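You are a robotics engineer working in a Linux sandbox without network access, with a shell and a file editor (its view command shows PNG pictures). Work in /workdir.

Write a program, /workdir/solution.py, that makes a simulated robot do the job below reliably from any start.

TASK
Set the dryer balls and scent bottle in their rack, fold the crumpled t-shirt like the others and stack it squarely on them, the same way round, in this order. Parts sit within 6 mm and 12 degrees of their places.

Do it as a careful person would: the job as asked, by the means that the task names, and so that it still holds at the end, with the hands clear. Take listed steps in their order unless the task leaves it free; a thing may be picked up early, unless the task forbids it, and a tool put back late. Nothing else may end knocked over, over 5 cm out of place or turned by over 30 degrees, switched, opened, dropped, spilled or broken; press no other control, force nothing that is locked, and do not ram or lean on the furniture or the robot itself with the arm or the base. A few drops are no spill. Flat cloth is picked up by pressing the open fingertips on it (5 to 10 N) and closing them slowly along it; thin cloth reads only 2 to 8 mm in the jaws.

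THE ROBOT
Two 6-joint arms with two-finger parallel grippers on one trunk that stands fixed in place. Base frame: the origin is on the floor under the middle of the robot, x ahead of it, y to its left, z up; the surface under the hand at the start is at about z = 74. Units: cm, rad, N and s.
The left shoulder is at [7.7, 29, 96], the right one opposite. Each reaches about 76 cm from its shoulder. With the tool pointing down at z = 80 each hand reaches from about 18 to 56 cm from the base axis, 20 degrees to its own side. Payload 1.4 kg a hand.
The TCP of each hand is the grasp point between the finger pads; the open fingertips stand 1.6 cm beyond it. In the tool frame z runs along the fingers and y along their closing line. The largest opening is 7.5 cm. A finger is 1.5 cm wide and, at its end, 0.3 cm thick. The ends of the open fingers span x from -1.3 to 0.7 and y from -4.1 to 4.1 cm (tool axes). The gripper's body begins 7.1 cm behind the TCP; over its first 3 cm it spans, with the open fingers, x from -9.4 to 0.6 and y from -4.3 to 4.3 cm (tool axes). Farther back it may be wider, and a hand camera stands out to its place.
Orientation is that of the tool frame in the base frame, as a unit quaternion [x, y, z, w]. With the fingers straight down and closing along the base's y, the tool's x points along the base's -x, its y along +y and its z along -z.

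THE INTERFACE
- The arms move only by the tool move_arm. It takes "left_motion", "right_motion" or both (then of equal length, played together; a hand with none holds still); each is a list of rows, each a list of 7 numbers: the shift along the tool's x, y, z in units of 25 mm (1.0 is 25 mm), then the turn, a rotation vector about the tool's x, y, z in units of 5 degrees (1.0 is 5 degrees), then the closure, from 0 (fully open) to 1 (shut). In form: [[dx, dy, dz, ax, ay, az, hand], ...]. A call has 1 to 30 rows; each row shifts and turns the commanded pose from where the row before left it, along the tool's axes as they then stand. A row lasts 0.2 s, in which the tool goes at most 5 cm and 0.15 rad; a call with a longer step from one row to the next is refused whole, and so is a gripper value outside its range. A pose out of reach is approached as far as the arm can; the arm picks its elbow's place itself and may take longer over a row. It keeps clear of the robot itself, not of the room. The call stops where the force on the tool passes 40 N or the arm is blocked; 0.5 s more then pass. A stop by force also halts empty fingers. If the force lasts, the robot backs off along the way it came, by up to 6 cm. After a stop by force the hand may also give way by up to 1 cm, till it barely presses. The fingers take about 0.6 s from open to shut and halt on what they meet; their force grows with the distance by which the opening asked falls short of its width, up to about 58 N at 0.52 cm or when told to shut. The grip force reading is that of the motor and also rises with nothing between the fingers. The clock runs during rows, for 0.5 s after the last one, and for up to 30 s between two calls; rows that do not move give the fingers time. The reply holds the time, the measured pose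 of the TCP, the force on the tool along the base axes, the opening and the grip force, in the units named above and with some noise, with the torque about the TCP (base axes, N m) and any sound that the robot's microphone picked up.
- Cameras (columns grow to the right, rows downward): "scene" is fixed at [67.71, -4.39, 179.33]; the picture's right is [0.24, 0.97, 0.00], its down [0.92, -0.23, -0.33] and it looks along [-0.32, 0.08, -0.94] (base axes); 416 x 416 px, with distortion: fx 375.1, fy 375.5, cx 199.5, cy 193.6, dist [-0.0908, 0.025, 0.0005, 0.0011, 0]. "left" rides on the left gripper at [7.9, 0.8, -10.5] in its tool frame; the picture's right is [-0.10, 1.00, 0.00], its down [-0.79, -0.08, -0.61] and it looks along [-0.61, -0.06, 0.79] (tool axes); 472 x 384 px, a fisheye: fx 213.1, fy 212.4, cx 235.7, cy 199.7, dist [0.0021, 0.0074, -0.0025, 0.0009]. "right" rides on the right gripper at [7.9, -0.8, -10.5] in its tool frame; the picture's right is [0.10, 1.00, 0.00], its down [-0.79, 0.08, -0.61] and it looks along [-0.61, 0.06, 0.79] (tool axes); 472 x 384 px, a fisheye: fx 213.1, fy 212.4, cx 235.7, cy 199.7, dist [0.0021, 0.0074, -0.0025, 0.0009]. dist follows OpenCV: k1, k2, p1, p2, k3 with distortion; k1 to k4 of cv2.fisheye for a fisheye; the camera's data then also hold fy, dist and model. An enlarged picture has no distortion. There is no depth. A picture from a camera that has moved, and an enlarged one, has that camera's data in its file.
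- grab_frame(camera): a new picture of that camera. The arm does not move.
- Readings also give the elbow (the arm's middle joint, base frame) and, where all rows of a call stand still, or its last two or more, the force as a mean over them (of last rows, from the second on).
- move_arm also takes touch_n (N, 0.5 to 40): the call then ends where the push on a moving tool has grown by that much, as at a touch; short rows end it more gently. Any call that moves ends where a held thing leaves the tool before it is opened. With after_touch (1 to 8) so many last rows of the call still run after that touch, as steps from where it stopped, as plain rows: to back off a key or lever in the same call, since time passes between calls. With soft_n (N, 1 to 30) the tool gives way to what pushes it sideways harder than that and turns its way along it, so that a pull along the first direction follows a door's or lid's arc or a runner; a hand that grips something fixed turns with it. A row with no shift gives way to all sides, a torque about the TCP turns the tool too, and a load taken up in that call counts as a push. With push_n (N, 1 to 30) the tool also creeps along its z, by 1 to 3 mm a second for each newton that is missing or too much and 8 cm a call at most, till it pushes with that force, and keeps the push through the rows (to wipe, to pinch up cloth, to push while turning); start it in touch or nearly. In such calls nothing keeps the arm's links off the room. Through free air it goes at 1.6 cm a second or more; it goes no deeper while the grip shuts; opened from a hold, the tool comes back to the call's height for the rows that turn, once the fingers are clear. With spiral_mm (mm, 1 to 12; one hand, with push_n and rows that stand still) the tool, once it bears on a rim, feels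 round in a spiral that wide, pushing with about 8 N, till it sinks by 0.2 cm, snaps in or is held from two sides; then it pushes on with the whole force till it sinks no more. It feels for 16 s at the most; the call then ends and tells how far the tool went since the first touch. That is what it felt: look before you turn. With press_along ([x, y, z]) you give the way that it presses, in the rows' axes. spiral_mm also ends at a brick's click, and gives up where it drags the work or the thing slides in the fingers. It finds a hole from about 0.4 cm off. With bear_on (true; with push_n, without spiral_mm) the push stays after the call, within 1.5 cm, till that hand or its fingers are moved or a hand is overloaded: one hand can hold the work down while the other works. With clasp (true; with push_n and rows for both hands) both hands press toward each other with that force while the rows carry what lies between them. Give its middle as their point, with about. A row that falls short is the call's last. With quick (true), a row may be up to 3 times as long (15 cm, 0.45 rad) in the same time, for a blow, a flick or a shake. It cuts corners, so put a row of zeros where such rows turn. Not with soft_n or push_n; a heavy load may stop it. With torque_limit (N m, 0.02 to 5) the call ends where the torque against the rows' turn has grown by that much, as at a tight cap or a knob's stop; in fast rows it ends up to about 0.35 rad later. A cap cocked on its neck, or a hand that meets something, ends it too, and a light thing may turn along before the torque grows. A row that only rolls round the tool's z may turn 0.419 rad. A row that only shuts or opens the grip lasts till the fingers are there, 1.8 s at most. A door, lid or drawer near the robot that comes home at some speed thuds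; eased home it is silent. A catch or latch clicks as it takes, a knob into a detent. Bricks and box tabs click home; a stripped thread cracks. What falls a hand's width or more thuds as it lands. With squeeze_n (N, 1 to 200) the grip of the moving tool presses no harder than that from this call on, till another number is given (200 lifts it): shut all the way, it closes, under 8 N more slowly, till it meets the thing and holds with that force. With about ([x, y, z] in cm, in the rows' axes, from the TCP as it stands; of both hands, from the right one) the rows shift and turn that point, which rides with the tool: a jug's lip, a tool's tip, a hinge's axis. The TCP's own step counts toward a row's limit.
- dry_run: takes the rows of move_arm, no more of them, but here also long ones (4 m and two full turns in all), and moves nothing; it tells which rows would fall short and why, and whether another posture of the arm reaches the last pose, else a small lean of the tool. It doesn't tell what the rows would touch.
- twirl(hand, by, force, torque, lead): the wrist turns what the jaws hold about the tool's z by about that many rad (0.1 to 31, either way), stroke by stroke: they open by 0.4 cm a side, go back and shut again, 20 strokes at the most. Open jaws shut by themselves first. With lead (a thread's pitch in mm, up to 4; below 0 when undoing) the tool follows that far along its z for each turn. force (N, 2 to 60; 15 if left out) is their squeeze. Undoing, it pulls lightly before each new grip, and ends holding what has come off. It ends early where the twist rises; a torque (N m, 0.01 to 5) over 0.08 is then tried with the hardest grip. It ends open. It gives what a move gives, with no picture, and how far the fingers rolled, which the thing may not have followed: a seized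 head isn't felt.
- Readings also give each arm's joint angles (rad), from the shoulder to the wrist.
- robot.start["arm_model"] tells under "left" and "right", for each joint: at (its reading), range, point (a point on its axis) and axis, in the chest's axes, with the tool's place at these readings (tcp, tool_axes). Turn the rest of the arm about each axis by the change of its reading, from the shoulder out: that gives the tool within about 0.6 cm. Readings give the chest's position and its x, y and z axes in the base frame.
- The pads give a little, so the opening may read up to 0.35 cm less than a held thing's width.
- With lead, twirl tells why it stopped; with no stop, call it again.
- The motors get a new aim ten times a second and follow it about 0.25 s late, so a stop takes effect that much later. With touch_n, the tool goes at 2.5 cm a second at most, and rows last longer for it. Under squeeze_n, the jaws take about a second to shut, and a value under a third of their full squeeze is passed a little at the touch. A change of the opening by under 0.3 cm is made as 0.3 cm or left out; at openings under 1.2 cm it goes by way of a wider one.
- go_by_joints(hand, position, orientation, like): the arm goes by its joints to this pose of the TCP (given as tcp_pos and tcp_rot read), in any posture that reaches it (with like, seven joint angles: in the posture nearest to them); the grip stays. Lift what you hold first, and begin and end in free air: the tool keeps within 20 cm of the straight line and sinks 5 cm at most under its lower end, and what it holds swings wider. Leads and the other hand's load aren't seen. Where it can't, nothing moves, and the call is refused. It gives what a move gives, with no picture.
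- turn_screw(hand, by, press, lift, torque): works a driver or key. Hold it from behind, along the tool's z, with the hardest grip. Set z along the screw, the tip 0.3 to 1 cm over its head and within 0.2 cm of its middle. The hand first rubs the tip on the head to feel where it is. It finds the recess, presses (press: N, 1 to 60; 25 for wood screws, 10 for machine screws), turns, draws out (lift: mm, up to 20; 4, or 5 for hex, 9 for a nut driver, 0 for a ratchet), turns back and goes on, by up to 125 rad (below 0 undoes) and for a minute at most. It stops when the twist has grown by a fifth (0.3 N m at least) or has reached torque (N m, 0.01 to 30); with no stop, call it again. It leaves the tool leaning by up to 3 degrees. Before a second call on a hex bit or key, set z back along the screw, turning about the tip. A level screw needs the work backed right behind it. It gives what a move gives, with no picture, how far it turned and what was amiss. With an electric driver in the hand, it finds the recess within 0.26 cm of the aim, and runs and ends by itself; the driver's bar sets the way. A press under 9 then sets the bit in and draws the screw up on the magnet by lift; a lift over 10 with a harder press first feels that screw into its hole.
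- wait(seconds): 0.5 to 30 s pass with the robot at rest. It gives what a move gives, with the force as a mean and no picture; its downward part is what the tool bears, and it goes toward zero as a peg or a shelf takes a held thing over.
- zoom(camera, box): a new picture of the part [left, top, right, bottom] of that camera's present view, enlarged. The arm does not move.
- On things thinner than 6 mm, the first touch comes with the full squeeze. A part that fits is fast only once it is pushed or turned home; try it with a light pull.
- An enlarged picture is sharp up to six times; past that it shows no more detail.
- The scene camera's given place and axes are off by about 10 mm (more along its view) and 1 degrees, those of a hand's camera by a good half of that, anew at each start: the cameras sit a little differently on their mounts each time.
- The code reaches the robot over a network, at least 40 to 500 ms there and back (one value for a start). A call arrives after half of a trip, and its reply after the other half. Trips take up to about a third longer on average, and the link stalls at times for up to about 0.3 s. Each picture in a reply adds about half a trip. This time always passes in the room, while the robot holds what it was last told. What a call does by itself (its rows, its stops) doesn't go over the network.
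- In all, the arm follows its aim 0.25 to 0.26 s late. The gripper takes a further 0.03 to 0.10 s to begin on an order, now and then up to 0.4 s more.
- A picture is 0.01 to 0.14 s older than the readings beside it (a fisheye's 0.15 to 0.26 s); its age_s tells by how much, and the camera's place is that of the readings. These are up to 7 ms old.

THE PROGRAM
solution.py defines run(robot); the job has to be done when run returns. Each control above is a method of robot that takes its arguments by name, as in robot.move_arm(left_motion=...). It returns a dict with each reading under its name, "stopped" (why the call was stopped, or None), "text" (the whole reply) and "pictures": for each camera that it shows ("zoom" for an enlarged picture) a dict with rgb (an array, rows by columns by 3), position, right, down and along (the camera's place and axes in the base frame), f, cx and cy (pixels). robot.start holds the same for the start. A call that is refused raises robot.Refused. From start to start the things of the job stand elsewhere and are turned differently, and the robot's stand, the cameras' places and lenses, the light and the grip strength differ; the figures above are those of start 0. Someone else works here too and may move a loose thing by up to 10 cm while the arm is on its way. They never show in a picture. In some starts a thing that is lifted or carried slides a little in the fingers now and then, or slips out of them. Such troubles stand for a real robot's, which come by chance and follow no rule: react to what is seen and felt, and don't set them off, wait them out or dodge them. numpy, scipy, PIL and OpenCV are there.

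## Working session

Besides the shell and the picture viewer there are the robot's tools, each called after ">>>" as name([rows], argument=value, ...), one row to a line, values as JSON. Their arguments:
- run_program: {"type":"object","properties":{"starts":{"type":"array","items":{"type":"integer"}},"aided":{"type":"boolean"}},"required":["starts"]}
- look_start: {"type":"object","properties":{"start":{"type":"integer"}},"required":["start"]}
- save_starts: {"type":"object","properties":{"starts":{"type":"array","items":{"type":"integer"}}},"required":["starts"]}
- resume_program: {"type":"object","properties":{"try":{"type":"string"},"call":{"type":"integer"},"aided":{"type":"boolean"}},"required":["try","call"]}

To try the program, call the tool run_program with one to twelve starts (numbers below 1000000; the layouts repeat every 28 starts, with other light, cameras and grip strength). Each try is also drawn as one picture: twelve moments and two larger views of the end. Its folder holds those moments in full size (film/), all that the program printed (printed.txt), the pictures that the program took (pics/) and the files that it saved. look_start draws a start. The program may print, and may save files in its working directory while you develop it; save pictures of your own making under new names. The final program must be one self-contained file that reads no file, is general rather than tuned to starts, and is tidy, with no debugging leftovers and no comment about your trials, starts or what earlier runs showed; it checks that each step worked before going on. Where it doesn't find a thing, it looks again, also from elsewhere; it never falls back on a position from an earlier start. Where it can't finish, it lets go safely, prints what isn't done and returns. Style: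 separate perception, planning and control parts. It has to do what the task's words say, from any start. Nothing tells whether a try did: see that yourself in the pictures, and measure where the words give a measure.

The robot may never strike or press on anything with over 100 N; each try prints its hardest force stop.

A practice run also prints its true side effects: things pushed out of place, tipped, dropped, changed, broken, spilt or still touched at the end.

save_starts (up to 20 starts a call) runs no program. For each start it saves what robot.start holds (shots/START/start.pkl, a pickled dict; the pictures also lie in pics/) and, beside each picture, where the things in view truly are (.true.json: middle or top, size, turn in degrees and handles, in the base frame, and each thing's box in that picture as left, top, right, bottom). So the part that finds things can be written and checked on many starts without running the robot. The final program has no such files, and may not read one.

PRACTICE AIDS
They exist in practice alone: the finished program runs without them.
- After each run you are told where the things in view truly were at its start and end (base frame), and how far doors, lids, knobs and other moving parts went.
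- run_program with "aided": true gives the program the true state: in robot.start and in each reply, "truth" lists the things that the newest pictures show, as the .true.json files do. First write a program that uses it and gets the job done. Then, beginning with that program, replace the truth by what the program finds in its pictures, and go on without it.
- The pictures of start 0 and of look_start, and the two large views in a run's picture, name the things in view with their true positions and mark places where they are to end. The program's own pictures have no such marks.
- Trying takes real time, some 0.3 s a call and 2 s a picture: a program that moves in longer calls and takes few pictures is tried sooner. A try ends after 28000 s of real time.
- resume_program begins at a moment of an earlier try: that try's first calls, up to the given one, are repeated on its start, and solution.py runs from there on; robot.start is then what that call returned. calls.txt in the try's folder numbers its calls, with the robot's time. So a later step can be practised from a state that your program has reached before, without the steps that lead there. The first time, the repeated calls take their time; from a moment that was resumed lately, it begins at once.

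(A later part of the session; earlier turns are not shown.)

>>> run_program(starts=[1012,1013,1014,1015,1016,1017,1018,1019,1020,1021])

```text
start 1012: the program ran to its end; ended at 554 s after 370 calls; force stops 0; side effects: none; picture: runs/074_start1012/film.png
truly, at the start (base frame, cm): wooden ball rack middle [31.6, 39.9, 74.9], turned 31.0 degrees; wool dryer ball middle [28.4, 10.7, 76.6], turned -80.0 degrees; wool dryer ball middle [25.9, 20.0, 76.6], turned 52.0 degrees; wool dryer ball middle [44.1, 11.3, 76.6], turned -127.0 degrees; wool dryer ball middle [49.4, 26.0, 76.6], turned -148.0 degrees; wool dryer ball middle [26.2, -24.3, 76.6], turned 19.0 degrees; wool dryer ball middle [28.2, -0.2, 76.6], turned -133.0 degrees; scent bottle middle [26.8, -11.7, 77.2], turned 144.0 degrees; teal t-shirt middle [40.2, -0.9, 76.2], its own corners (two of the hem, then the upper outer ends) [[34.8, -1.9, 74.3], [40.8, -0.4, 74.2], [41.8, -7.7, 74.1], [38.9, 11.4, 74.2]], the middle of its top edge [45.5, 1.4, 74.2], 21% lying open
truly, at the end (base frame, cm): wooden ball rack middle [31.3, 40.1, 74.9], turned 32.0 degrees; wool dryer ball middle [26.1, 42.2, 77.5], turned -118.0 degrees; wool dryer ball middle [35.2, 40.2, 77.5], turned 63.0 degrees; wool dryer ball middle [31.7, 45.6, 77.5], turned 114.0 degrees; wool dryer ball middle [38.6, 34.6, 77.5], turned -115.0 degrees; wool dryer ball middle [33.0, 31.2, 77.5], turned 58.0 degrees; wool dryer ball middle [29.5, 36.7, 77.5], turned -66.0 degrees; scent bottle middle [26.1, 48.7, 77.7], turned -162.0 degrees; teal t-shirt middle [47.4, -39.1, 79.6], its own corners (two of the hem, then the upper outer ends) [[46.3, -30.0, 79.0], [56.4, -38.2, 79.1], [51.1, -39.1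, 79.0], [44.5, -34.7, 80.1]], the middle of its top edge [58.6, -36.5, 78.3], 26% lying open; folded teal t-shirt middle [49.2, -39.5, 77.1], turned -74.0 degrees; folded teal t-shirt middle [49.1, -38.7, 75.0], turned -76.0 degrees; wooden tray middle [35.0, 83.0, 75.1], turned -90.0 degrees
Racking a ball: the ball is not where it was.
Done.

start 1013: the program ran to its end; ended at 1340 s after 836 calls; force stops 0; side effects: none; picture: runs/074_start1013/film.png
truly, at the start (base frame, cm): wooden ball rack middle [40.8, 1.0, 74.9], turned 98.0 degrees; wool dryer ball middle [60.7, -14.8, 76.6], turned 80.0 degrees; wool dryer ball middle [46.1, -15.7, 76.6], turned -77.0 degrees; wool dryer ball middle [60.9, -5.5, 76.6], turned 21.0 degrees; wool dryer ball middle [32.1, -14.6, 76.6], turned -140.0 degrees; wool dryer ball middle [30.6, -25.5, 76.6], turned -121.0 degrees; wool dryer ball middle [36.9, -48.0, 76.6], turned 153.0 degrees; scent bottle middle [37.9, -36.6, 77.2], turned -31.0 degrees; teal t-shirt middle [52.2, -34.0, 76.2], its own corners (two of the hem, then the upper outer ends) [[47.1, -36.3, 74.3], [52.6, -33.4, 74.2], [55.4, -40.2, 74.1], [47.8, -22.5, 74.1]], the middle of its top edge [56.7, -30.5, 74.2], 22% lying open; folded teal t-shirt middle [47.6, -74.9, 77.1], turned -117.0 degrees; folded teal t-shirt middle [47.4, -74.0, 75.0], turned -120.0 degrees
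truly, at the end (base frame, cm): wooden ball rack middle [40.5, 1.2, 74.9], turned 97.0 degrees; wool dryer ball middle [42.1, 4.8, 77.5], turned -175.0 degrees; wool dryer ball middle [42.9, -1.8, 77.5], turned 0.0 degrees; wool dryer ball middle [35.6, 3.9, 77.5], turned 95.0 degrees; wool dryer ball middle [49.3, -1.1, 77.5], turned -141.0 degrees; wool dryer ball middle [36.5, -2.6, 77.5], turned -62.0 degrees; wool dryer ball middle [48.6, 5.4, 77.5], turned -173.0 degrees; scent bottle middle [30.7, -0.1, 77.7], turned 23.0 degrees; teal t-shirt middle [46.2, -74.8, 79.9], its own corners (two of the hem, then the upper outer ends) [[48.6, -68.6, 80.0], [47.2, -75.9, 80.3], [47.2, -76.6, 80.8], [54.1, -71.3, 80.2]], the middle of its top edge [53.2, -81.2, 78.4], 25% lying open; wooden tray middle [45.0, 53.0, 75.1], turned -90.0 degrees; folded teal t-shirt middle [47.5, -74.9, 77.1], turned -118.0 degrees; folded teal t-shirt middle [47.4, -74.0, 75.0], turned -120.0 degrees
Done.

start 1014: the program ran to its end; ended at 523 s after 353 calls; force stops 0; side effects: none; picture: runs/074_start1014/film.png
truly, at the start (base frame, cm): wooden ball rack middle [36.3, 18.9, 74.9], turned 176.0 degrees; wool dryer ball middle [42.4, -1.5, 76.6], turned 37.0 degrees; wool dryer ball middle [65.2, -1.3, 76.6], turned 160.0 degrees; wool dryer ball middle [54.1, 4.6, 76.6], turned 12.0 degrees; wool dryer ball middle [37.8, -11.1, 76.6], turned 175.0 degrees; wool dryer ball middle [29.0, -20.3, 76.6], turned -143.0 degrees; wool dryer ball middle [45.3, -39.1, 76.6], turned -176.0 degrees; scent bottle middle [36.3, -25.4, 77.2], turned -50.0 degrees; teal t-shirt middle [54.4, -20.8, 76.2], its own corners (two of the hem, then the upper outer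 ends) [[49.3, -23.0, 74.3], [54.8, -20.2, 74.2], [57.6, -27.0, 74.1], [50.1, -9.2, 74.2]], the middle of its top edge [59.0, -17.3, 74.2], 22% lying open
truly, at the end (base frame, cm): wooden ball rack middle [36.2, 18.9, 74.9], turned 175.0 degrees; wool dryer ball middle [39.2, 14.1, 77.5], turned 83.0 degrees; wool dryer ball middle [33.6, 27.7, 77.6], turned -106.0 degrees; wool dryer ball middle [40.2, 27.2, 77.5], turned 111.0 degrees; wool dryer ball middle [39.7, 20.6, 77.5], turned 145.0 degrees; wool dryer ball middle [32.6, 14.7, 77.5], turned -56.0 degrees; wool dryer ball middle [33.1, 21.3, 77.5], turned -40.0 degrees; scent bottle middle [35.6, 8.9, 77.7], turned 6.0 degrees; teal t-shirt middle [50.0, -65.5, 79.5], its own corners (two of the hem, then the upper outer ends) [[57.8, -64.9, 78.8], [56.2, -66.6, 79.0], [50.9, -74.8, 79.2], [52.5, -65.0, 79.0]], the middle of its top edge [61.6, -66.1, 78.3], 28% lying open; wooden tray middle [45.0, 63.0, 75.1], turned -90.0 degrees; folded teal t-shirt middle [50.7, -65.0, 77.1], turned -82.0 degrees; folded teal t-shirt middle [50.8, -64.1, 75.0], turned -85.0 degrees
Done.

start 1015: the program ran to its end; ended at 531 s after 334 calls; force stops 1, the hardest at 40 N; side effects: none; picture: runs/074_start1015/film.png
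truly, at the start (base frame, cm): wooden ball rack middle [58.3, 23.9, 74.9], turned 109.0 degrees; wool dryer ball middle [29.5, 8.9, 76.6], turned -100.0 degrees; wool dryer ball middle [41.9, 3.8, 76.6], turned -153.0 degrees; wool dryer ball middle [52.7, -0.5, 76.6], turned -169.0 degrees; wool dryer ball middle [35.9, -4.8, 76.6], turned 31.0 degrees; wool dryer ball middle [22.0, -7.3, 76.6], turned 46.0 degrees; wool dryer ball middle [27.9, -15.9, 76.6], turned -156.0 degrees; scent bottle middle [44.9, -31.1, 77.2], turned 112.0 degrees; teal t-shirt middle [47.2, -19.0, 76.2], its own corners (two of the hem, then the upper outer ends) [[42.1, -21.4, 74.3], [47.6, -18.4, 74.2], [50.4, -25.2, 74.1], [42.8, -7.5, 74.1]], the middle of its top edge [51.7, -15.5, 74.2], 22% lying open; folded teal t-shirt middle [39.1, -48.4, 77.1], turned -74.0 degrees; folded teal t-shirt middle [39.0, -47.6, 75.0], turned -76.0 degrees
truly, at the end (base frame, cm): wooden ball rack middle [58.2, 23.9, 74.9], turned 109.0 degrees; wool dryer ball middle [61.1, 21.3, 77.6], turned -68.0 degrees; wool dryer ball middle [67.2, 23.4, 77.6], turned -115.0 degrees; wool dryer ball middle [54.9, 19.3, 77.5], turned -138.0 degrees; wool dryer ball middle [65.2, 29.7, 77.5], turned 46.0 degrees; wool dryer ball middle [52.9, 25.5, 77.5], turned 83.0 degrees; wool dryer ball middle [59.0, 27.7, 77.5], turned -38.0 degrees; scent bottle middle [48.7, 20.7, 77.7], turned -76.0 degrees; teal t-shirt middle [38.0, -47.9, 79.6], its own corners (two of the hem, then the upper outer ends) [[47.2, -45.3, 79.0], [46.0, -49.1, 79.8], [35.4, -47.3, 79.7], [41.2, -51.0, 79.5]], the middle of its top edge [49.3, -45.8, 79.0], 25% lying open; folded teal t-shirt middle [39.1, -48.4, 77.1], turned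 -74.0 degrees; folded teal t-shirt middle [39.0, -47.6, 75.0], turned -76.0 degrees; wooden tray middle [40.0, 68.0, 75.1], turned -90.0 degrees
Done.

start 1016: the program ran to its end; ended at 1618 s after 929 calls; force stops 1, the hardest at 47 N; side effects: db ball4 on the floor; picture: runs/074_start1016/film.png
truly, at the start (base frame, cm): wooden ball rack middle [34.3, 25.5, 74.9], turned -165.0 degrees; wool dryer ball middle [35.6, 1.8, 76.6], turned -75.0 degrees; wool dryer ball middle [54.7, 6.5, 76.6], turned 162.0 degrees; wool dryer ball middle [46.2, -3.1, 76.6], turned 81.0 degrees; wool dryer ball middle [27.3, 2.6, 76.6], turned -173.0 degrees; wool dryer ball middle [29.0, -35.9, 76.6], turned -86.0 degrees; wool dryer ball middle [27.7, -14.9, 76.6], turned 154.0 degrees; scent bottle middle [32.9, -22.7, 77.2], turned 109.0 degrees; teal t-shirt middle [47.2, -19.0, 76.2], its own corners (two of the hem, then the upper outer ends) [[42.1, -21.3, 74.3], [47.6, -18.4, 74.2], [50.4, -25.2, 74.1], [42.8, -7.5, 74.1]], the middle of its top edge [51.7, -15.5, 74.2], 22% lying open; folded teal t-shirt middle [48.2, -46.9, 77.1], turned -84.0 degrees
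truly, at the end (base frame, cm): wooden ball rack middle [33.7, 25.8, 74.9], turned -167.0 degrees; wool dryer ball middle [37.9, 22.2, 77.5], turned -47.0 degrees; wool dryer ball middle [31.5, 20.8, 77.5], turned -158.0 degrees; wool dryer ball middle [30.1, 27.1, 77.5], turned -145.0 degrees; wool dryer ball middle [36.5, 28.5, 77.5], turned 179.0 degrees; wool dryer ball middle [-13.9, -46.7, 2.5], turned 16.0 degrees; wool dryer ball middle [34.9, 35.0, 77.5], turned -54.0 degrees; scent bottle middle [36.0, -1.7, 75.2], turned -85.0 degrees; teal t-shirt middle [47.3, -46.5, 79.7], its own corners (two of the hem, then the upper outer ends) [[54.0, -45.7, 78.7], [53.7, -49.1, 78.9], [48.0, -50.8, 79.7], [46.7, -44.5, 79.7]], the middle of its top edge [59.2, -47.6, 78.3], 26% lying open; folded teal t-shirt middle [48.2, -46.9, 77.1], turned -84.0 degrees; folded teal t-shirt middle [48.3, -46.2, 75.0], turned -86.0 degrees; wooden tray middle [40.0, 68.0, 75.1], turned -90.0 degrees
Racking a bottle: the bottle does not go into its socket.
Racking a bottle: the bottle is not where it was.
Racking a ball: the ball is not where it was.
Racking a bottle: the bottle has gone.
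Racking a bottle: nothing is held: the left hand reads 0.0 cm.
Racking a ball: the ball is not where it was.
Racking a bottle: the arm was stopped in row 1 (left hand): the force on the tool passed its limit at 47 N (the readings are from after the stop).
Racking a bottle: nothing is held: the left hand reads 0.0 cm.
Racking a bottle: nothing is held: the left hand reads 0.0 cm.
Racking a bottle: the bottle is not where it was.
Racking a ball: the ball is not where it was.
Racking a ball: the ball is not where it was.
Racking a bottle: the bottle is not at its socket.
Racking a bottle: the fallen bottle is not where it was.
Racking a bottle: the bottle is not where it was.
Racking a bottle: the bottle is not where it was.
Racking a ball: the ball is not where it was.
Racking a bottle: the bottle is not where it was.
Racking a bottle: the bottle is not at its socket.
Racking a bottle: the bottle is not where it was.
Not done: 1 of the balls not in the rack; the bottle not in the rack

start 1017: the program ran to its end; ended at 233 s after 163 calls; force stops 0; side effects: none; picture: runs/074_start1017/film.png
truly, at the start (base frame, cm): wooden ball rack middle [48.6, 32.5, 74.9], turned 97.0 degrees; wool dryer ball middle [20.8, 21.3, 76.6], turned -18.0 degrees; wool dryer ball middle [44.4, 19.1, 76.6], turned 96.0 degrees; wool dryer ball middle [44.3, 9.4, 76.6], turned -158.0 degrees; wool dryer ball middle [32.7, 13.1, 76.6], turned -149.0 degrees; wool dryer ball middle [25.0, -1.1, 76.6], turned -71.0 degrees; wool dryer ball middle [28.9, -16.2, 76.6], turned -179.0 degrees; scent bottle middle [35.7, -23.2, 77.2], turned 116.0 degrees; teal t-shirt middle [45.9, -11.9, 76.2], its own corners (two of the hem, then the upper outer ends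) [[40.5, -13.1, 74.3], [46.4, -11.4, 74.2], [47.8, -18.6, 74.1], [43.9, 0.3, 74.2]], the middle of its top edge [51.1, -9.3, 74.2], 22% lying open; folded teal t-shirt middle [36.5, -42.1, 77.1], turned -94.0 degrees; folded teal t-shirt middle [36.4, -42.2, 75.0], turned -97.0 degrees
truly, at the end (base frame, cm): wooden ball rack middle [48.5, 32.4, 74.9], turned 97.0 degrees; wool dryer ball middle [43.6, 35.1, 77.5], turned 22.0 degrees; wool dryer ball middle [57.4, 30.2, 77.5], turned 111.0 degrees; wool dryer ball middle [50.8, 29.4, 77.5], turned -111.0 degrees; wool dryer ball middle [56.5, 36.8, 77.5], turned 151.0 degrees; wool dryer ball middle [44.4, 28.6, 77.5], turned -4.0 degrees; wool dryer ball middle [50.1, 36.1, 77.5], turned -76.0 degrees; scent bottle middle [38.7, 31.2, 77.7], turned -160.0 degrees; teal t-shirt middle [45.9, -11.9, 76.2], its own corners (two of the hem, then the upper outer ends) [[40.5, -13.1, 74.3], [46.4, -11.4, 74.2], [47.8, -18.6, 74.1], [43.9, 0.3, 74.2]], the middle of its top edge [51.1, -9.3, 74.2], 22% lying open; folded teal t-shirt middle [36.5, -42.1, 77.1], turned -94.0 degrees; folded teal t-shirt middle [36.4, -42.2, 75.0], turned -97.0 degrees; wooden tray middle [35.0, 78.0, 75.1], turned -90.0 degrees
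Not done: folding (the pile of folded shirts was not found)

start 1018: the program ran to its end; ended at 868 s after 571 calls; force stops 0; side effects: none; picture: runs/074_start1018/film.png
truly, at the start (base frame, cm): wooden ball rack middle [58.4, 26.0, 74.9], turned -123.0 degrees; wool dryer ball middle [38.9, 26.8, 76.6], turned 129.0 degrees; wool dryer ball middle [47.7, 6.2, 76.6], turned -158.0 degrees; wool dryer ball middle [58.7, 4.8, 76.6], turned 151.0 degrees; wool dryer ball middle [32.0, 4.4, 76.6], turned -41.0 degrees; wool dryer ball middle [32.6, -3.8, 76.6], turned -2.0 degrees; wool dryer ball middle [32.5, -12.6, 76.6], turned 67.0 degrees; scent bottle middle [35.3, -26.3, 77.2], turned -19.0 degrees; teal t-shirt middle [52.2, -14.0, 76.2], its own corners (two of the hem, then the upper outer ends) [[47.1, -16.4, 74.3], [52.6, -13.4, 74.2], [55.4, -20.2, 74.1], [47.8, -2.5, 74.1]], the middle of its top edge [56.7, -10.5, 74.2], 22% lying open
truly, at the end (base frame, cm): wooden ball rack middle [53.1, 27.3, 74.9], turned -131.0 degrees; wool dryer ball middle [58.7, 26.8, 77.5], turned 80.0 degrees; wool dryer ball middle [49.3, 26.1, 77.5], turned -163.0 degrees; wool dryer ball middle [44.5, 30.3, 77.5], turned 111.0 degrees; wool dryer ball middle [53.7, 31.1, 77.5], turned -55.0 degrees; wool dryer ball middle [54.4, 21.8, 77.5], turned -41.0 degrees; wool dryer ball middle [48.8, 35.3, 77.5], turned 91.0 degrees; scent bottle middle [60.8, 20.7, 77.7], turned -89.0 degrees; teal t-shirt middle [48.7, -51.2, 79.7], its own corners (two of the hem, then the upper outer ends) [[55.5, -46.7, 79.0], [56.0, -52.3, 80.5], [49.4, -57.1, 79.9], [52.9, -52.9, 79.4]], the middle of its top edge [58.8, -47.5, 78.3], 27%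 lying open; folded teal t-shirt middle [49.8, -51.6, 77.1], turned -71.0 degrees; folded teal t-shirt middle [49.6, -51.0, 75.0], turned -74.0 degrees; wooden tray middle [45.0, 73.0, 75.1], turned -90.0 degrees
Racking a bottle: the bottle does not go into its socket.
Racking a bottle: the bottle is not at its socket.
Racking a bottle: the bottle is not at its socket.
Racking a bottle: the bottle is not at its socket.
Racking a bottle: the bottle is not at its socket.
Racking a bottle: the bottle is not where it was.
Racking a bottle: the bottle is not at its socket.
Racking a bottle: the bottle is not at its socket.
Done.

start 1019: the program ran to its end; ended at 632 s after 401 calls; force stops 0; side effects: none; picture: runs/074_start1019/film.png
truly, at the start (base frame, cm): wooden ball rack middle [61.0, 17.3, 74.9], turned -113.0 degrees; wool dryer ball middle [32.1, 14.3, 76.6], turned -162.0 degrees; wool dryer ball middle [39.8, 11.0, 76.6], turned -94.0 degrees; wool dryer ball middle [29.9, -7.4, 76.6], turned 8.0 degrees; wool dryer ball middle [41.3, 2.7, 76.6], turned 70.0 degrees; wool dryer ball middle [53.4, -0.5, 76.6], turned -77.0 degrees; wool dryer ball middle [42.6, -26.8, 76.6], turned 177.0 degrees; scent bottle middle [22.0, -0.6, 77.2], turned -113.0 degrees; teal t-shirt middle [50.7, -17.5, 76.2], its own corners (two of the hem, then the upper outer ends) [[45.7, -20.0, 74.3], [51.1, -17.0, 74.2], [54.1, -23.7, 74.1], [46.1, -6.1, 74.2]], the middle of its top edge [55.2, -13.9, 74.2], 22% lying open; folded teal t-shirt middle [52.4, -45.1, 77.1], turned -88.0 degrees; folded teal t-shirt middle [52.2, -44.8, 75.0], turned -91.0 degrees
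truly, at the end (base frame, cm): wooden ball rack middle [61.0, 17.3, 74.9], turned -113.0 degrees; wool dryer ball middle [66.3, 18.5, 77.5], turned -131.0 degrees; wool dryer ball middle [60.4, 21.1, 77.6], turned -88.0 degrees; wool dryer ball middle [57.9, 15.0, 77.5], turned 13.0 degrees; wool dryer ball middle [63.8, 12.5, 77.5], turned 100.0 degrees; wool dryer ball middle [54.5, 23.5, 77.5], turned -83.0 degrees; wool dryer ball middle [51.9, 17.6, 77.5], turned -128.0 degrees; scent bottle middle [70.3, 13.3, 77.7], turned -86.0 degrees; teal t-shirt middle [50.4, -44.3, 79.4], its own corners (two of the hem, then the upper outer ends) [[57.8, -40.7, 78.8], [57.2, -44.6, 79.0], [55.0, -47.1, 79.0], [55.4, -49.2, 80.2]], the middle of its top edge [61.8, -42.3, 78.3], 28% lying open; wooden tray middle [40.0, 73.0, 75.1], turned -90.0 degrees; folded teal t-shirt middle [52.4, -45.2, 77.1], turned -88.0 degrees; folded teal t-shirt middle [52.2, -44.8, 75.0], turned -91.0 degrees
Done.

start 1020: the program ran to its end; ended at 1426 s after 812 calls; force stops 0; side effects: none; picture: runs/074_start1020/film.png
truly, at the start (base frame, cm): wooden ball rack middle [55.5, 26.0, 74.9], turned -40.0 degrees; wool dryer ball middle [52.8, 7.5, 76.6], turned 113.0 degrees; wool dryer ball middle [32.0, -6.2, 76.6], turned -39.0 degrees; wool dryer ball middle [66.0, 7.7, 76.6], turned 178.0 degrees; wool dryer ball middle [46.9, -4.9, 76.6], turned -172.0 degrees; wool dryer ball middle [59.2, -3.5, 76.6], turned -139.0 degrees; wool dryer ball middle [42.8, -28.2, 76.6], turned -40.0 degrees; scent bottle middle [35.8, -25.1, 77.2], turned 157.0 degrees; teal t-shirt middle [51.8, -22.0, 76.2], its own corners (two of the hem, then the upper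 outer ends) [[46.8, -24.7, 74.2], [52.4, -21.6, 74.2], [55.2, -28.4, 74.1], [46.7, -10.7, 74.1]], the middle of its top edge [56.4, -18.5, 74.2], 22% lying open; wooden tray middle [50.0, 68.0, 75.1], turned -90.0 degrees
truly, at the end (base frame, cm): wooden ball rack middle [55.3, 26.0, 74.9], turned -39.0 degrees; wool dryer ball middle [56.6, 22.4, 77.5], turned 30.0 degrees; wool dryer ball middle [60.6, 27.4, 77.5], turned 26.0 degrees; wool dryer ball middle [51.5, 26.4, 77.5], turned 126.0 degrees; wool dryer ball middle [55.5, 31.6, 77.5], turned 174.0 degrees; wool dryer ball middle [52.6, 17.4, 77.5], turned -64.0 degrees; wool dryer ball middle [47.4, 21.6, 77.5], turned -143.0 degrees; scent bottle middle [61.7, 33.8, 77.7], turned -119.0 degrees; teal t-shirt middle [47.2, -53.9, 79.8], its own corners (two of the hem, then the upper outer ends) [[52.2, -53.4, 79.1], [54.3, -55.4, 79.9], [52.6, -58.1, 80.2], [47.4, -59.1, 80.9]], the middle of its top edge [57.5, -53.5, 78.7], 23% lying open; folded teal t-shirt middle [47.8, -53.9, 77.1], turned -82.0 degrees; folded teal t-shirt middle [47.9, -52.9, 75.0], turned -84.0 degrees; wooden tray middle [50.0, 68.0, 75.1], turned -90.0 degrees
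Folding the shirt anew: it did not lie square on the pile.
Folding a side in: the left hand holds no cloth.
Folding a side in: the left hand holds no cloth.
Done.

start 1021: the program ran to its end; ended at 2619 s after 1565 calls; force stops 1, the hardest at 40 N; side effects: none; picture: runs/074_start1021/film.png
truly, at the start (base frame, cm): wooden ball rack middle [42.6, 21.8, 74.9], turned -177.0 degrees; wool dryer ball middle [63.8, 6.7, 76.6], turned 173.0 degrees; wool dryer ball middle [47.9, -2.9, 76.6], turned 65.0 degrees; wool dryer ball middle [55.6, 6.9, 76.6], turned 171.0 degrees; wool dryer ball middle [37.2, -1.8, 76.6], turned -54.0 degrees; wool dryer ball middle [35.6, -11.1, 76.6], turned -157.0 degrees; wool dryer ball middle [33.3, -32.2, 76.6], turned -127.0 degrees; scent bottle middle [42.7, -30.8, 77.2], turned -17.0 degrees; teal t-shirt middle [54.9, -22.7, 76.2], its own corners (two of the hem, then the upper outer ends) [[50.0, -25.5, 74.3], [55.2, -22.1, 74.2], [58.7, -28.6, 74.1], [49.5, -11.7, 74.2]], the middle of its top edge [59.1, -18.8, 74.2], 22% lying open
truly, at the end (base frame, cm): wooden ball rack middle [42.5, 21.9, 74.9], turned -177.0 degrees; wool dryer ball middle [38.8, 30.2, 77.5], turned -119.0 degrees; wool dryer ball middle [45.4, 30.5, 77.5], turned 170.0 degrees; wool dryer ball middle [39.2, 23.8, 77.5], turned -161.0 degrees; wool dryer ball middle [46.0, 17.5, 77.5], turned 10.0 degrees; wool dryer ball middle [45.7, 24.0, 77.5], turned 179.0 degrees; wool dryer ball middle [39.4, 17.3, 77.5], turned 3.0 degrees; scent bottle middle [43.0, 11.8, 77.7], turned 18.0 degrees; teal t-shirt middle [47.3, -60.6, 79.7], its own corners (two of the hem, then the upper outer ends) [[55.9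, -58.2, 78.8], [57.2, -61.8, 79.0], [44.2, -65.4, 79.5], [47.4, -60.3, 79.8]], the middle of its top edge [58.7, -59.6, 78.6], 27% lying open; folded teal t-shirt middle [48.1, -60.4, 77.1], turned -74.0 degrees; folded teal t-shirt middle [48.1, -59.5, 75.0], turned -76.0 degrees; wooden tray middle [45.0, 68.0, 75.1], turned -90.0 degrees
Spreading the shirt: the arm was stopped in row 8 (left hand): the held thing left the tool.
Spreading the shirt: the arm fell short of a pose.
Spreading the shirt: the arm was stopped in row 14 (left hand): the held thing left the tool.
Done.
```

```bash
cd /workdir; cp solution.py /tmp/solution074.py; cp -r src /tmp/src074; cat src/g_job.py
```

```text
# ----------------------------------------------------------------------------------------------
# The job
# ----------------------------------------------------------------------------------------------

HOVER = 7.0
BALL_FORCE, BOTTLE_FORCE = 20.0, 50.0


class Workplace:
    """The robot, and what is known about the things on its table."""

    def __init__(self, robot):
        self.arms = Arms(robot)
        self.eyes = Eyes(robot, self.arms)
        self.table = self.rack = self.bottle = self.pile = None
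        self.balls, self.filled, self.bottle_seated = [], np.zeros(len(SEATS), bool), False
        self.bottle_axis, self.bottle_handled = UP, False
        self.cloth, self.false_bottles, self.false_balls = np.zeros((0, 2)), [], []

    def window(self):
        """Middle and half size of the table's top."""
        near, far, right, left = self.table
        return np.array([near + far, right + left]) / 2, np.array([far - near, left - right]) / 2 + 2

    def views(self):
        """Views of the table: first from the scene camera, then from the hands, from one place after the other."""
        self.arms.park()
        yield self.eyes.scene()
        middle = min(self.window()[0][0], 50.0)
        for y in (25.0, 0.0, -25.0, -50.0):
            yield self.eyes.zoom(np.array([middle, y]), 32.0)
        for hand, sides in (("right", (-50.0, -15.0, -70.0)), ("left", (10.0, 40.0))):
            for y in sides:
                self.arms.park([OTHER[hand]])
                try:
                    self.arms.travel({hand: lookout(hand, (middle, max(y, self.table.left - 108.0), TABLE_Z), 25.0)})
                except Trouble:
                    continue
                yield self.eyes.hand(hand)
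            self.arms.park()

    def find_table_and_rack(self):
        """Finds both, and tunes the scene camera to the left arm by a close look at the rack."""
        self.arms.park()
        self.table = find_table(self.eyes.scene())
        for view in self.views():
            rack, _ = find_rack(view, *self.window(), range(0, 360, 3), 0.3)
            self.arms.park()
            view = self.eyes.zoom(rack.origin, 23.0)
            rack, _ = find_rack(view, rack.origin, 8.0, range(0, 360, 2))
            log('rack', rack.origin, rack.heading, _)  #D
            rack, middle, match = choose_rack(view, rack_twins(rack, reversed_too=True))
            if match < 0.45:
                continue
            self.arms.travel({"left": lookout("left", at(rack.origin, RACK_Z))})
            view = self.eyes.hand("left")
            close, _ = find_rack(view, rack.origin, 6.0, rack.heading + np.arange(-8, 9, 2))
            guesses = [*rack_twins(Frame(close.origin, rack.heading)), rack]
            fits = [fit_rack(view, guess, filled_seats(view, guess), (0.0, 0.0)) for guess in guesses]
            seen, turn, match = max(fits, key=last)
            way = (seen - view.tool.pos) @ turn
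            log('rack close', view.tool.pos + way, '%.2f' % match, 'scene', middle, tr('rack', view.tool.pos + way))  #D
            if match > 0.5:
                self.rack = Frame(view.tool.pos + way, rack.heading)
                self.eyes.offset += at(self.rack.origin, RACK_Z) - middle
                self.arms.park()
                self.table = find_table(self.eyes.scene())
                return
        raise Trouble("the rack was not found")

    def look_at_rack(self):
        """Finds the rack anew, with the arms out of the way. Gives the view."""
        self.arms.park()
        view = self.eyes.zoom(self.rack.origin, 27.0)
        rack, _ = find_rack(view, self.rack.origin, 13.0, self.rack.heading + np.arange(-60, 61, 1.5))
        if length(rack.world(SEATS) - self.rack.world(SEATS)).max() > 2.0:
            log('   rack jumped', self.rack.origin, rack.origin, rack.heading - self.rack.heading)  #D
            rack = first(choose_rack(view, [*rack_twins(rack), self.rack]))
        self.rack = rack
        self.filled = filled_seats(view, self.rack)
        return view

    def socket(self):
        """The place of the seated bottle's foot."""
        return at(self.rack.world(SOCKET), RACK_Z - SOCKET_DEPTH)

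    def look_at_socket(self):
        """How much the bottle seems to stand at its socket and to lie near it, and its cap's offset or None."""
        scene = self.look_at_rack()
        socket = self.socket()
        close = self.eyes.zoom(socket, 11.0)
        outline = last(fit_bottle(close, socket, 0.25)) + 0.1
        standing = max([outline, *map(first, upright_bottles(close, socket, 2.5, floor=socket[2]))])
        lying = max([0.0, *map(first, fallen_bottles(close, socket, 9.0, RACK_Z))])
        log('   cap offset', cap_offset(scene, self.rack, self.filled), '%.2f %.2f' % (standing, lying), tb())  #D
        return standing, lying, cap_offset(scene, self.rack, self.filled)

    def look_for_balls(self):
        self.balls = []
        for view in self.views():
            if not self.balls:
                plan = Plan(view, *self.window(), TABLE_Z + 2, 0.5)
                self.cloth = plan.xy[::3, ::3][cloth_mask(plan)[::3, ::3]] if not view.fisheye else self.cloth
            known = [*at(np.reshape(self.balls, (-1, 2)), BALL_Z),
                     *at(self.rack.world(SEATS[self.filled]), SEATED_BALL_Z)]
            self.balls += [ball for ball in find_balls(view, self.table, *self.window())
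                           if all(view.miss(at(ball, BALL_Z), other) > (4.5 if view.fisheye else 3.3)
                                  for other in known)
                           and sum(length(ball - other) < 2.0 for other in self.false_balls) < 3]
            if len(self.balls) + self.filled.sum() >= len(SEATS):
                return

    def look_for_bottle(self):
        def free(xy):
            clear = on_table(self.table, xy, -1.0) & (xy[..., 1] < self.table.left - 2)
            clear &= self.rack.distance(xy, RACK_SIZE) > 0.5
            for ball in self.balls:
                clear &= length(xy - ball) > 3.0
            return clear

        self.bottle = None
        for view in self.views():
            found = []
            for foot, _ in find_bottle(view, *self.window(), free):
                found += upright_bottles(view if view.fisheye else self.eyes.zoom(foot, 8.0), foot, 3.0, free)
            for foot, axis, _ in find_fallen_bottle(view, *self.window()) * self.bottle_handled:
                middle = foot + BOTTLE_HEIGHT / 2 * axis
                if on_table(self.table, middle[:2], -1.0):
                    floor = RACK_Z if self.rack.distance(middle, RACK_SIZE) < 0 else TABLE_Z
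                    found += fallen_bottles(view if view.fisheye else self.eyes.zoom(middle, 9.0), middle, 7.0, floor)
            found = [(score - 0.2 * sum(length(foot - other) < 2.0 for other in self.false_bottles), foot, up)
                     for score, foot, up in found]
            log('bottle candidates', [(round(m, 2), p[:2].round().tolist(), u[2]) for m, p, u in sorted(found, key=first)[::-1][:3]])  #D
            if found and max(found, key=first)[0] > 0.72:
                _, self.bottle, self.bottle_axis = max(found, key=first)
                return

    def look_at_pile(self, distance=20.0):
        """Finds the pile from above, in the readings of the right arm. Gives whether it is there."""
        self.arms.park(["left"])
        self.arms.travel({"right": lookout("right", at(self.pile.origin, PILE_Z), distance)})
        view = self.eyes.hand("right")
        pile, likeness = find_duck(view, self.pile.origin, 14.0, PILE_Z)
        if likeness < 0.6:
            return False
        for _ in range(2):
            middle, turn, match = fit_pile(view, pile, (0.0, 0.0), (1.5, 1.5, 1.0, 0.07, 0.07, 0.1))
            pile = Frame(middle, pile.heading + angle_of(turn[:, 0]))
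        self.pile = Frame(view.tool.pos + (middle - view.tool.pos) @ turn, pile.heading)
        log('pile', self.pile.origin, '%.1f match %.2f %.2f' % (self.pile.heading, likeness, match), tp(self.pile))  #D
        return match > 0.7

    def overlook_pile(self):
        """The right hand's view of the pile from high above."""
        self.arms.travel({"right": overlook("right", at(self.pile.origin, PILE_Z))})
        return self.eyes.hand("right")

    def find_pile(self):
        for view in self.views():
            middle, half = self.window()
            self.pile, likeness = find_duck(view, middle - (0.0, 15.0), half + (0.0, 15.0), PILE_Z)
            if likeness > 0.7 and self.look_at_pile():
                return
        raise Trouble("the pile of folded shirts was not found")

    def look_at_shirt(self):
        """The shirt's silhouette, with the arms out of the way."""
        best = None
        for view in self.views():
            shirt = find_shirt(view, *self.window(), self.pile)
            if shirt and not view.fisheye:
                reach = length(shirt.rim - shirt.centre).max() + 3.0
                shirt = find_shirt(self.eyes.zoom(shirt.centre, reach), shirt.centre, reach + 3.0, self.pile)
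            if shirt and shirt.whole:
                return shirt
            best = max(best, shirt, key=lambda found: found.area if found else 0.0)
        if best is None:
            raise Trouble("the shirt was not found")
        return best

    def obstacles(self, but=None):
        """All that stands on the table, but for the thing at one place."""
        top = np.moveaxis(np.mgrid[-5.6:5.7:1.6, -11.2:11.3:1.6], 0, -1)
        things = [posts(self.balls, BALL_Z + BALL_RADIUS, BALL_RADIUS),
                  posts(self.rack.world(SEATS[self.filled]), SEATED_BALL_Z + BALL_RADIUS, BALL_RADIUS)]
        if self.bottle is not None:
            height = self.bottle[2] + max(BOTTLE_HEIGHT * self.bottle_axis[2], BOTTLE_RADIUS) + 0.5
            line = self.bottle[:2] + np.outer((0.0, 3.0, 6.0), self.bottle_axis[:2])
            things += [posts(line, height, BOTTLE_RADIUS + 0.6)] * (but is not self.bottle)
        things = np.vstack(things)
        if but is not None:
            things = things[length(things[:, :2] - but[:2]) > 1.0]
        if self.pile is not None:
            things = np.vstack([things, posts(self.pile.world(spaced(FOLDED_OUTLINE, 1.6)[0] * 0.9), PILE_Z, 1.0)])
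        return np.vstack([things, posts(self.rack.world(top), RACK_Z - 0.8, 1.0), self.heap()])

    def heap(self):
        """The crumpled shirt as obstacles."""
        return posts(self.cloth, TABLE_Z + 3.5, 0.6)


class Racking:
    """Sets the balls and the bottle in the rack."""

    def __init__(self, place):
        self.place, self.arms, self.eyes = place, place.arms, place.eyes
        self.tilts, self.residuals, self.failed, self.drawn = {}, [], [], 0
        self.held_foot, self.held_up, self.bottle_on_rack = None, None, False

    def run(self):
        """Gives what is left undone."""
        place, failures = self.place, {"ball": 0, "bottle": 0}
        for _ in range(14):
            place.look_at_rack()
            place.look_for_balls()
            if not self.bottle_on_rack and failures["bottle"] < 5:
                self.locate_bottle()
            log('survey', np.array(place.table), 'balls', len(place.balls), place.filled * 1, place.bottle)  #D
            steps = [("ball", seat, SEATS[seat]) for seat in np.flatnonzero(~place.filled)] * (failures["ball"] < 9)
            if place.bottle is not None and not place.bottle_seated and failures["bottle"] < 5:
                steps.append(("bottle", None, SOCKET))
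            steps = [step for step in steps if place.balls or step[0] == "bottle"]
            if not steps:
                break
            steps.sort(key=lambda step: (failures[step[0]] // 2, step[0] == "ball",
                                         -stretch("left", place.rack.world(step[2]))))
            for kind, seat, _ in steps:
                try:
                    if kind == "bottle" and place.bottle_axis[2] < 0.5:
                        self.stand_bottle_up()
                        break
                    if kind == "bottle":
                        self.seat_bottle()
                    elif place.balls and not self.seat_ball(seat):
                        break
                except Trouble as trouble:
                    print(f"Racking a {kind}: {trouble}.")
                    failures[kind] += 1
                    self.put_down_all()
                    break
        if self.residuals:
            self.eyes.offset[:2] += np.median(self.residuals, axis=0)
        self.residuals, place.cloth = [], np.zeros((0, 2))
        empty = int((~place.filled).sum())
        place.balls = [ball for ball in place.balls if on_table(place.table, ball)][:empty]
        return ([f"{empty} of the balls not in the rack"] * (empty > 0)
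                + ["the bottle not in the rack"] * (not place.bottle_seated))

    def mend(self):
        """Looks whether all is still in the rack, and puts back what is not. Gives what is left undone."""
        place = self.place
        for _ in range(2):
            standing, _, offset = place.look_at_socket()
            seated = place.bottle_seated and standing > 0.7 and (offset is None or length(offset) < 1.2)
            if seated and place.filled.all():
                return []
        place.bottle_seated = self.bottle_on_rack = seated
        return self.run()

    def put_down_all(self):
        """Sets down whatever a hand still holds, on a free spot or else where it is."""
        arms = self.arms
        for hand in SIDE:
            try:
                if arms.closure[hand] == 1 and arms.opening(hand) > 1.0:
                    self.set_aside(hand)
                elif arms.closure[hand] > 0:
                    arms.shift({hand: (0, 0, max(0.0, SAFE_Z - arms.aim[hand].pos[2]))})
                    arms.set_opening([hand], FULL_OPENING)
            except Trouble as trouble:
                print(f"Putting a thing down: {trouble}.")
                arms.let_go_gently()
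                arms.closure[hand] = 0.0

    def set_aside(self, hand):
        """Sets the held ball or bottle down where both hands reach it. Gives that spot."""
        obstacles, options = self.place.obstacles(), []
        for spot in relay_spots(self.place.table, obstacles)[::3]:
            if self.arms.opening(hand) > 3.5:
                grip = best_grip(hand, at(spot, BALL_Z + 0.3), BALL_HOLD, 6.4, obstacles)
            else:
                grip = best_grip(hand, at(spot, TABLE_Z + BOTTLE_WAIST),
                                 BOTTLE_HOLD, 4.0, obstacles, [self.tilts[hand]])
            options += [(grip.score - 0.01 * len(options), grip.pose, spot)] if grip else []
        if not options:
            raise Trouble("there is no free spot on the table")
        _, pose, spot = max(options, key=first)
        self.set_down(hand, pose)
        return spot

    def set_down(self, hand, pose):
        self.arms.travel({hand: raised(pose, 3.0)})
        self.arms.settle({hand: pose.pos + (0, 0, 3.0)}, 0.6, 1)
< truncated lines 295-387 >
...rance(grip.pose, FULL_OPENING, place.heap()))  #D
        if self.drawn < 3 and clearance(grip.pose, FULL_OPENING, place.heap()) < 0.9:
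            self.draw_out(hand, index, grip)
            return False
        if hand == "right":
            self.take_ball(hand, index, grip)
            spot = self.set_aside(hand)
            place.balls.append(spot)
            hand, index = "left", -1
            grip = best_grip(hand, at(spot, BALL_Z), BALL_HOLD, FULL_OPENING, place.obstacles(spot))
        put = best_grip(hand, at(place.rack.world(SEATS[seat]), SEATED_BALL_Z + 0.3), BALL_HOLD, 6.4, place.obstacles())
        if put is None or grip is None:
            raise Trouble("the seat is out of reach")
        self.take_ball(hand, index, grip)
        arms.travel({hand: raised(put.pose, 5.5)})
        self.check_hold(hand, 2 * BALL_RADIUS - 0.25)
        view, hole, turn = self.sight_hole(hand, SEATS[seat])
        way = (hole - view.tool.pos - view.tool.rot @ BALL_HOLD) @ turn
        target = view.tool.pos + way + (SEATED_BALL_Z - RACK_Z + 0.3) * UP
        arms.shift({hand: target + (0, 0, 2.5) - arms.pose(hand).pos})
        arms.settle({hand: target}, 0.4, 2, (1, 1, 0))
        arms.shift({hand: target - arms.pose(hand).pos}, 1.5)
        if arms.load(hand) < 3.0:
            arms.settle({hand: target + 0.4 * UP}, 0.6, 1, (0, 0, 1))
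        log('   seat', seat, 'tilt', put.tilt, 'score %.1f' % put.score, 'err', arms.pose(hand).pos - target, 'vs plan', target - put.pose.pos)  #D
        self.check_hold(hand, 2 * BALL_RADIUS - 0.25)
        self.let_go(hand)
        place.filled[seat] = True
        return True

    # The bottle

    def locate_bottle(self):
        """Finds the bottle. Once it has been handled, it may stand at its socket."""
        place = self.place
        if place.bottle_handled:
            standing, lying, _ = place.look_at_socket()
            self.bottle_on_rack = standing > max(lying, 0.72)
        if self.bottle_on_rack:
            place.bottle, place.bottle_axis = place.socket(), UP
        else:
            place.look_for_bottle()

    def take_bottle(self, hand, grip):
        place, arms = self.place, self.arms
        self.failed.append(grip.pose)
        arms.park([OTHER[hand]])
        arms.travel({hand: raised(grip.pose, HOVER)})
        view = self.eyes.hand(hand)
        guesses = [foot for foot, _ in find_bottle(view, place.bottle, 4.0)[:2]] + [place.bottle]
        foot, up, match = max((fit_bottle(view, guess, 0.7) for guess in guesses), key=last)
        log('bottle', hand, place.bottle, 'tilt', grip.tilt, 'score %.1f' % grip.score, 'seen', foot - place.bottle, '%.2f' % match, tr('bottle', foot))  #D
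        if match < 0.65:
            place.false_bottles.append(place.bottle)
            self.bottle_on_rack = False
            raise Trouble("the bottle is not where it was")
        self.tilts[hand] = grip.tilt
        self.grasp_bottle(hand, foot, up)
        self.failed.pop()

    def stand_bottle_up(self):
        """Takes the fallen bottle across its body, turns the hand by a right angle and sets the bottle on its foot."""
        place, arms = self.place, self.arms
        foot, axis, obstacles = place.bottle, place.bottle_axis, place.obstacles(place.bottle)
        plans = [(righting_grips(hand, foot + FALLEN_WAIST * axis, axis, spot, obstacles, self.failed), hand)
                 for spot in relay_spots(place.table, obstacles)[::6] for hand in SIDE]
        plans = [(*plan, hand) for plan, hand in plans if plan]
        if not plans:
            raise Trouble("the fallen bottle is out of reach")
        _, take, put, hand = max(plans, key=first)
        self.failed.append(take.pose)
        arms.park([OTHER[hand]])
        arms.travel({hand: raised(take.pose, HOVER)})
        view = self.eyes.hand(hand)
        guesses = find_fallen_bottle(view, foot + BOTTLE_HEIGHT / 2 * axis, 7.0, foot[2] - BOTTLE_RADIUS)[:2]
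        guesses.append((foot, axis, None))
        foot, axis, match = max((fit_bottle(view, guess, 0.6, way, 0.12) for guess, way, _ in guesses), key=last)
        log('fallen', hand, place.bottle, place.bottle_axis, 'tilt', take.tilt, 'score %.1f' % take.score, 'seen', foot - place.bottle, axis, '%.2f' % match, tr('bottle', foot + 3.2 * axis))  #D
        if match < 0.55 or axis @ place.bottle_axis < 0.9:
            place.false_bottles.append(place.bottle)
            raise Trouble("the fallen bottle is not where it was")
        self.tilts[hand] = put.tilt
        self.grasp_bottle(hand, foot, axis, FALLEN_WAIST, FALLEN_HOLD, 0.45)
        self.set_down(hand, put.pose)

    def grasp_bottle(self, hand, foot, up, waist=BOTTLE_WAIST, hold=BOTTLE_HOLD, least_match=0.6):
        """Comes down on the bottle in two steps, looking at it after each, and shuts."""
        place, arms = self.place, self.arms
        place.bottle, place.bottle_axis, place.bottle_handled, self.bottle_on_rack = None, UP, True, False
        arms.plan_opening([hand], 6.0 if up[2] > 0.5 else 5.0)
        for height in (4.5, 0.0):
            target = foot + waist * up + height * UP - arms.pose(hand).rot @ hold
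            arms.shift({hand: target - arms.pose(hand).pos}, 2.0)
            arms.settle({hand: target}, 0.35, 2)
            foot, up, match = fit_bottle(self.eyes.hand(hand), foot, 0.5, up)
            if match < .8: log('   again', foot + waist * up + height * UP - arms.pose(hand).rot @ hold - arms.pose(hand).pos, '%.2f' % match)  #D
            if match < least_match:
                raise Trouble("the bottle has gone")
        tool = arms.pose(hand)
        arms.shut([hand], BOTTLE_FORCE)
        self.check_hold(hand, 2 * BOTTLE_RADIUS - 0.1)
        self.held_foot, self.held_up = (foot - tool.pos) @ tool.rot * (1, 0, 1), up @ tool.rot * (1, 0, 1)
        self.held_up /= length(self.held_up)

    def way_to_socket(self, in_air=False):
        """The true way from the held bottle's foot to the socket's mouth, and the bottle's axis; it may have slid."""
        self.check_hold("left", 2 * BOTTLE_RADIUS - 0.1)
        view, hole, turn = self.sight_hole("left", SOCKET)
        tool = view.tool
        foot, up = tool.pos + tool.rot @ self.held_foot, tool.rot @ self.held_up
        fits = [fit_bottle(view, foot, spread, up, sway) for spread, sway in ((0.3, 0.04), (0.6, 0.15))]
        slid = last(fits[1]) > last(fits[0]) + 0.1
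        if last(fits[int(slid)]) > 0.6:
            foot, up, _ = fits[int(slid)]
        log('   way', (hole - foot) @ turn, 'slid', (foot - view.tool.pos) @ view.tool.rot - self.held_foot, 'up', up @ turn, '%.2f %.2f' % (fits[0][2], fits[1][2]), tb())  #D
        if in_air and slid:
            self.held_foot, self.held_up = (foot - tool.pos) @ tool.rot, up @ tool.rot
        return (hole - foot) @ turn, up @ turn

    def camera_side(self):
        return -at(unit(yaw_and_lean(self.arms.aim["left"].rot)[0]), 0.0)

    def slanted(self, up, slant, most=22.0):
        """The hand's pose that turns the held bottle about its foot, till it leans to the camera by the angle slant."""
        aim, back = self.arms.aim["left"], self.camera_side()
        angle = np.clip(slant - math.degrees(math.asin(up @ back)), -most, most)
        turn = turn_about(np.cross(UP, back) * math.radians(angle))
        foot = aim.pos + aim.rot @ self.held_foot
        return Pose(foot + turn @ (aim.pos - foot), turn @ aim.rot)

    def right_bottle(self, up, slant):
        """Presses the bottle upright into its socket; it leans hardly more than by the slant it came with."""
        arms, back = self.arms, self.camera_side()
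        slack = (arms.aim["left"].pos - arms.pose("left").pos) @ back
        pose = shifted(self.slanted(up, 0, slant + 3.0), -0.6 * slack * back - 0.8 * UP * (arms.load("left") < 8.0))
        log('   right', reachable("left", pose, 0.03), 'slack %.1f' % slack)  #D
        arms.move({"left": [pose]}, 1.0)

    def seat_bottle(self):
        """Takes the bottle to its socket, by way of a better spot on the table if the hand would have to lean much."""
        place, arms = self.place, self.arms
        socket, obstacles = place.socket(), place.obstacles(place.bottle)
        direct = bottle_grips("left", place.bottle, socket, obstacles, self.failed, BOTTLE_SLANTS)
        alone = best_grip("left", socket + BOTTLE_WAIST * UP, BOTTLE_HOLD,
                          4.0, obstacles, np.add(TILTS, BOTTLE_SLANTS[0]))
        if alone is None:
            raise Trouble("the bottle's socket is out of reach")
        if self.bottle_on_rack:
            arms.travel({"left": raised(alone.pose, HOVER)})
            self.inspect_socket(1.0)
            if place.bottle_seated:
                return
            if not self.bottle_on_rack:
                raise Trouble("the bottle is not at its socket")
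        if direct is None or direct[0] < alone.score - 0.1:
            relays = []
            for spot in at(relay_spots(place.table, obstacles)[::5], TABLE_Z):
                onward = bottle_grips("left", spot, socket, obstacles, self.failed, BOTTLE_SLANTS)
                for hand in SIDE:
                    there = bottle_grips(hand, place.bottle, spot, obstacles, self.failed)
                    if there and onward:
                        relays.append((min(there[0], onward[0]), hand, there, onward, spot))
                if relays and max(relays, key=first)[0] > alone.score - 0.1:
                    break
            if relays and (direct is None or max(relays, key=first)[0] > direct[0] + 0.2):
                _, hand, (_, take, put), direct, spot = max(relays, key=first)
                self.take_bottle(hand, take)
                self.set_down(hand, put.pose)
                place.bottle = spot
        if direct is None:
            raise Trouble("the bottle is out of reach")
        _, take, put = direct
        slant = put.tilt - take.tilt
        self.take_bottle("left", take)
        arms.travel({"left": raised(put.pose, SOCKET_DEPTH + 4.0)})
        log('   socket tilt', put.tilt, slant, 'score %.1f' % put.score, 'foot', self.held_foot)  #D
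        self.insert_bottle(slant)
        for tries in range(4):
            self.let_go("left")
            foot, up = self.inspect_socket(0.7 + 0.2 * tries)
            if place.bottle_seated or not self.bottle_on_rack or tries == 3:
                break
            arms.move({"left": [Pose(arms.aim["left"].pos, put.pose.rot)]})
            self.grasp_bottle("left", foot, up)
            way, up = self.way_to_socket()
            if tries == 1 or length(way[:2]) > 1.2:
                self.insert_bottle(slant)
            else:
                self.right_bottle(up, slant)
        if not place.bottle_seated:
            raise Trouble("the bottle does not stand in its socket")

    def inspect_socket(self, leeway):
        """Tells from above whether the bottle stands in its socket right, wrong or not. Gives its foot and axis."""
        place = self.place
        view, hole, turn = self.sight_hole("left", SOCKET)
        fits = [fit_bottle(view, hole - depth * turn[:, 2], spread, turn[:, 2], sway)
                for depth, spread, sway in ((SOCKET_DEPTH, 0.15, 0.05), (0.8, 0.4, 0.2))]
        foot, up, match = fits[int(last(fits[1]) > last(fits[0]) + 0.12)]
        top = (foot + BOTTLE_HEIGHT * up - hole) @ turn
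        log('   socket: top', top, up @ turn, '%.2f %.2f' % (fits[0][2], fits[1][2]), tb())  #D
        pose, askew = self.arms.aim["left"], length(top[:2])
        standing, lying, offset = place.look_at_socket()
        from_hand = match > 0.55 and top[2] > 4.5 and (standing > min(lying, 0.72) or match > 0.88)
        from_above = standing > 0.82 and offset is not None
        self.bottle_on_rack = from_hand or from_above
        if match > 0.65 and askew < leeway:
            place.bottle_seated = (self.bottle_on_rack and top[2] < BOTTLE_HEIGHT - 0.5
                                   and (offset is None or length(offset) < 0.95))
        else:
            place.bottle_seated = from_above and length(offset) < 0.65 and (match < 0.8 or askew < 1.4)
        place.bottle = place.socket() if self.bottle_on_rack else None
        if place.bottle_seated or not self.bottle_on_rack:
            return foot, up
        self.arms.travel({"left": pose})
        if offset is None or askew > leeway or top[2] > BOTTLE_HEIGHT - 0.5:
            return foot, up
        view, hole, turn = self.sight_hole("left", SOCKET)
        up = at(offset, (CAP_FOOT + BOTTLE_HEIGHT) / 2)
        return fit_bottle(view, hole - SOCKET_DEPTH * turn[:, 2], 0.2, turn @ up / length(up))[:2]

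    def lift_bottle(self):
        """Lifts the bottle clear of the rack. The arm first gives up its pull, which would drag the rack along."""
        arms = self.arms
        rise = RACK_Z + BOTTLE_WAIST + 4.0 - arms.aim["left"].pos[2]
        if rise > 2.0:
            arms.shift({"left": at(0.75 * (arms.pose("left").pos - arms.aim["left"].pos), 0.5)}, 1.0)
        arms.shift({"left": max(0.0, rise) * UP})

    def insert_bottle(self, slant):
        """Dips the low edge of the slanted bottle into the socket and draws it down the wall, which centres it."""
        arms, back = self.arms, self.camera_side()
        for short, aside in ((0.8, 0.0), (0.6, 0.0), (1.1, 0.3), (0.5, -0.3)):
            self.lift_bottle()
            way, up = self.way_to_socket(in_air=True)
            arms.move({"left": [shifted(self.slanted(up, slant), way + 2.6 * UP - 0.8 * back)]}, 1.5)
            mouth = self.way_to_socket(in_air=True)[0] + arms.pose("left").pos
            arms.settle({"left": mouth + 1.1 * UP - short * back + aside * np.cross(UP, back)}, 0.15, 4, (1, 1, 0.6))
            arms.shift({"left": (mouth[2] - 0.6 - arms.pose("left").pos[2]) * UP}, 0.5)
            touch = arms.pose("left").pos[2]
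            log('   down', arms.pose("left").pos - mouth, arms.reading['left_ft_force'])  #D
            for _ in range(7):
                moved = arms.pose("left").pos - mouth
                if touch - arms.pose("left").pos[2] > 0.85 or moved[2] < -1.5 or moved @ back > 0.7:
                    break
                rise = np.interp(arms.load("left"), (3.0, 5.0, 8.0), (-0.45, -0.2, 0.25))
                arms.shift({"left": 0.7 * back + rise * UP}, 0.35)
            log('   swept', _, arms.pose("left").pos - mouth, arms.reading['left_ft_force'])  #D
            way, up = self.way_to_socket()
            drop, depth = touch - arms.pose("left").pos[2], mouth[2] - arms.pose("left").pos[2]
            seen_inside = (way @ back > 0.1 and way[2] > 0.3
                           and np.average((way[2], depth, drop + 0.3), weights=(1, 1, 2)) > 0.65)
            if seen_inside or (drop > 0.75 and depth > 0.75 and way @ back > -0.5 and length(way[:2]) < 1.9):
                self.right_bottle(up, slant)
                return
        self.lift_bottle()
        raise Trouble("the bottle does not go into its socket")
```

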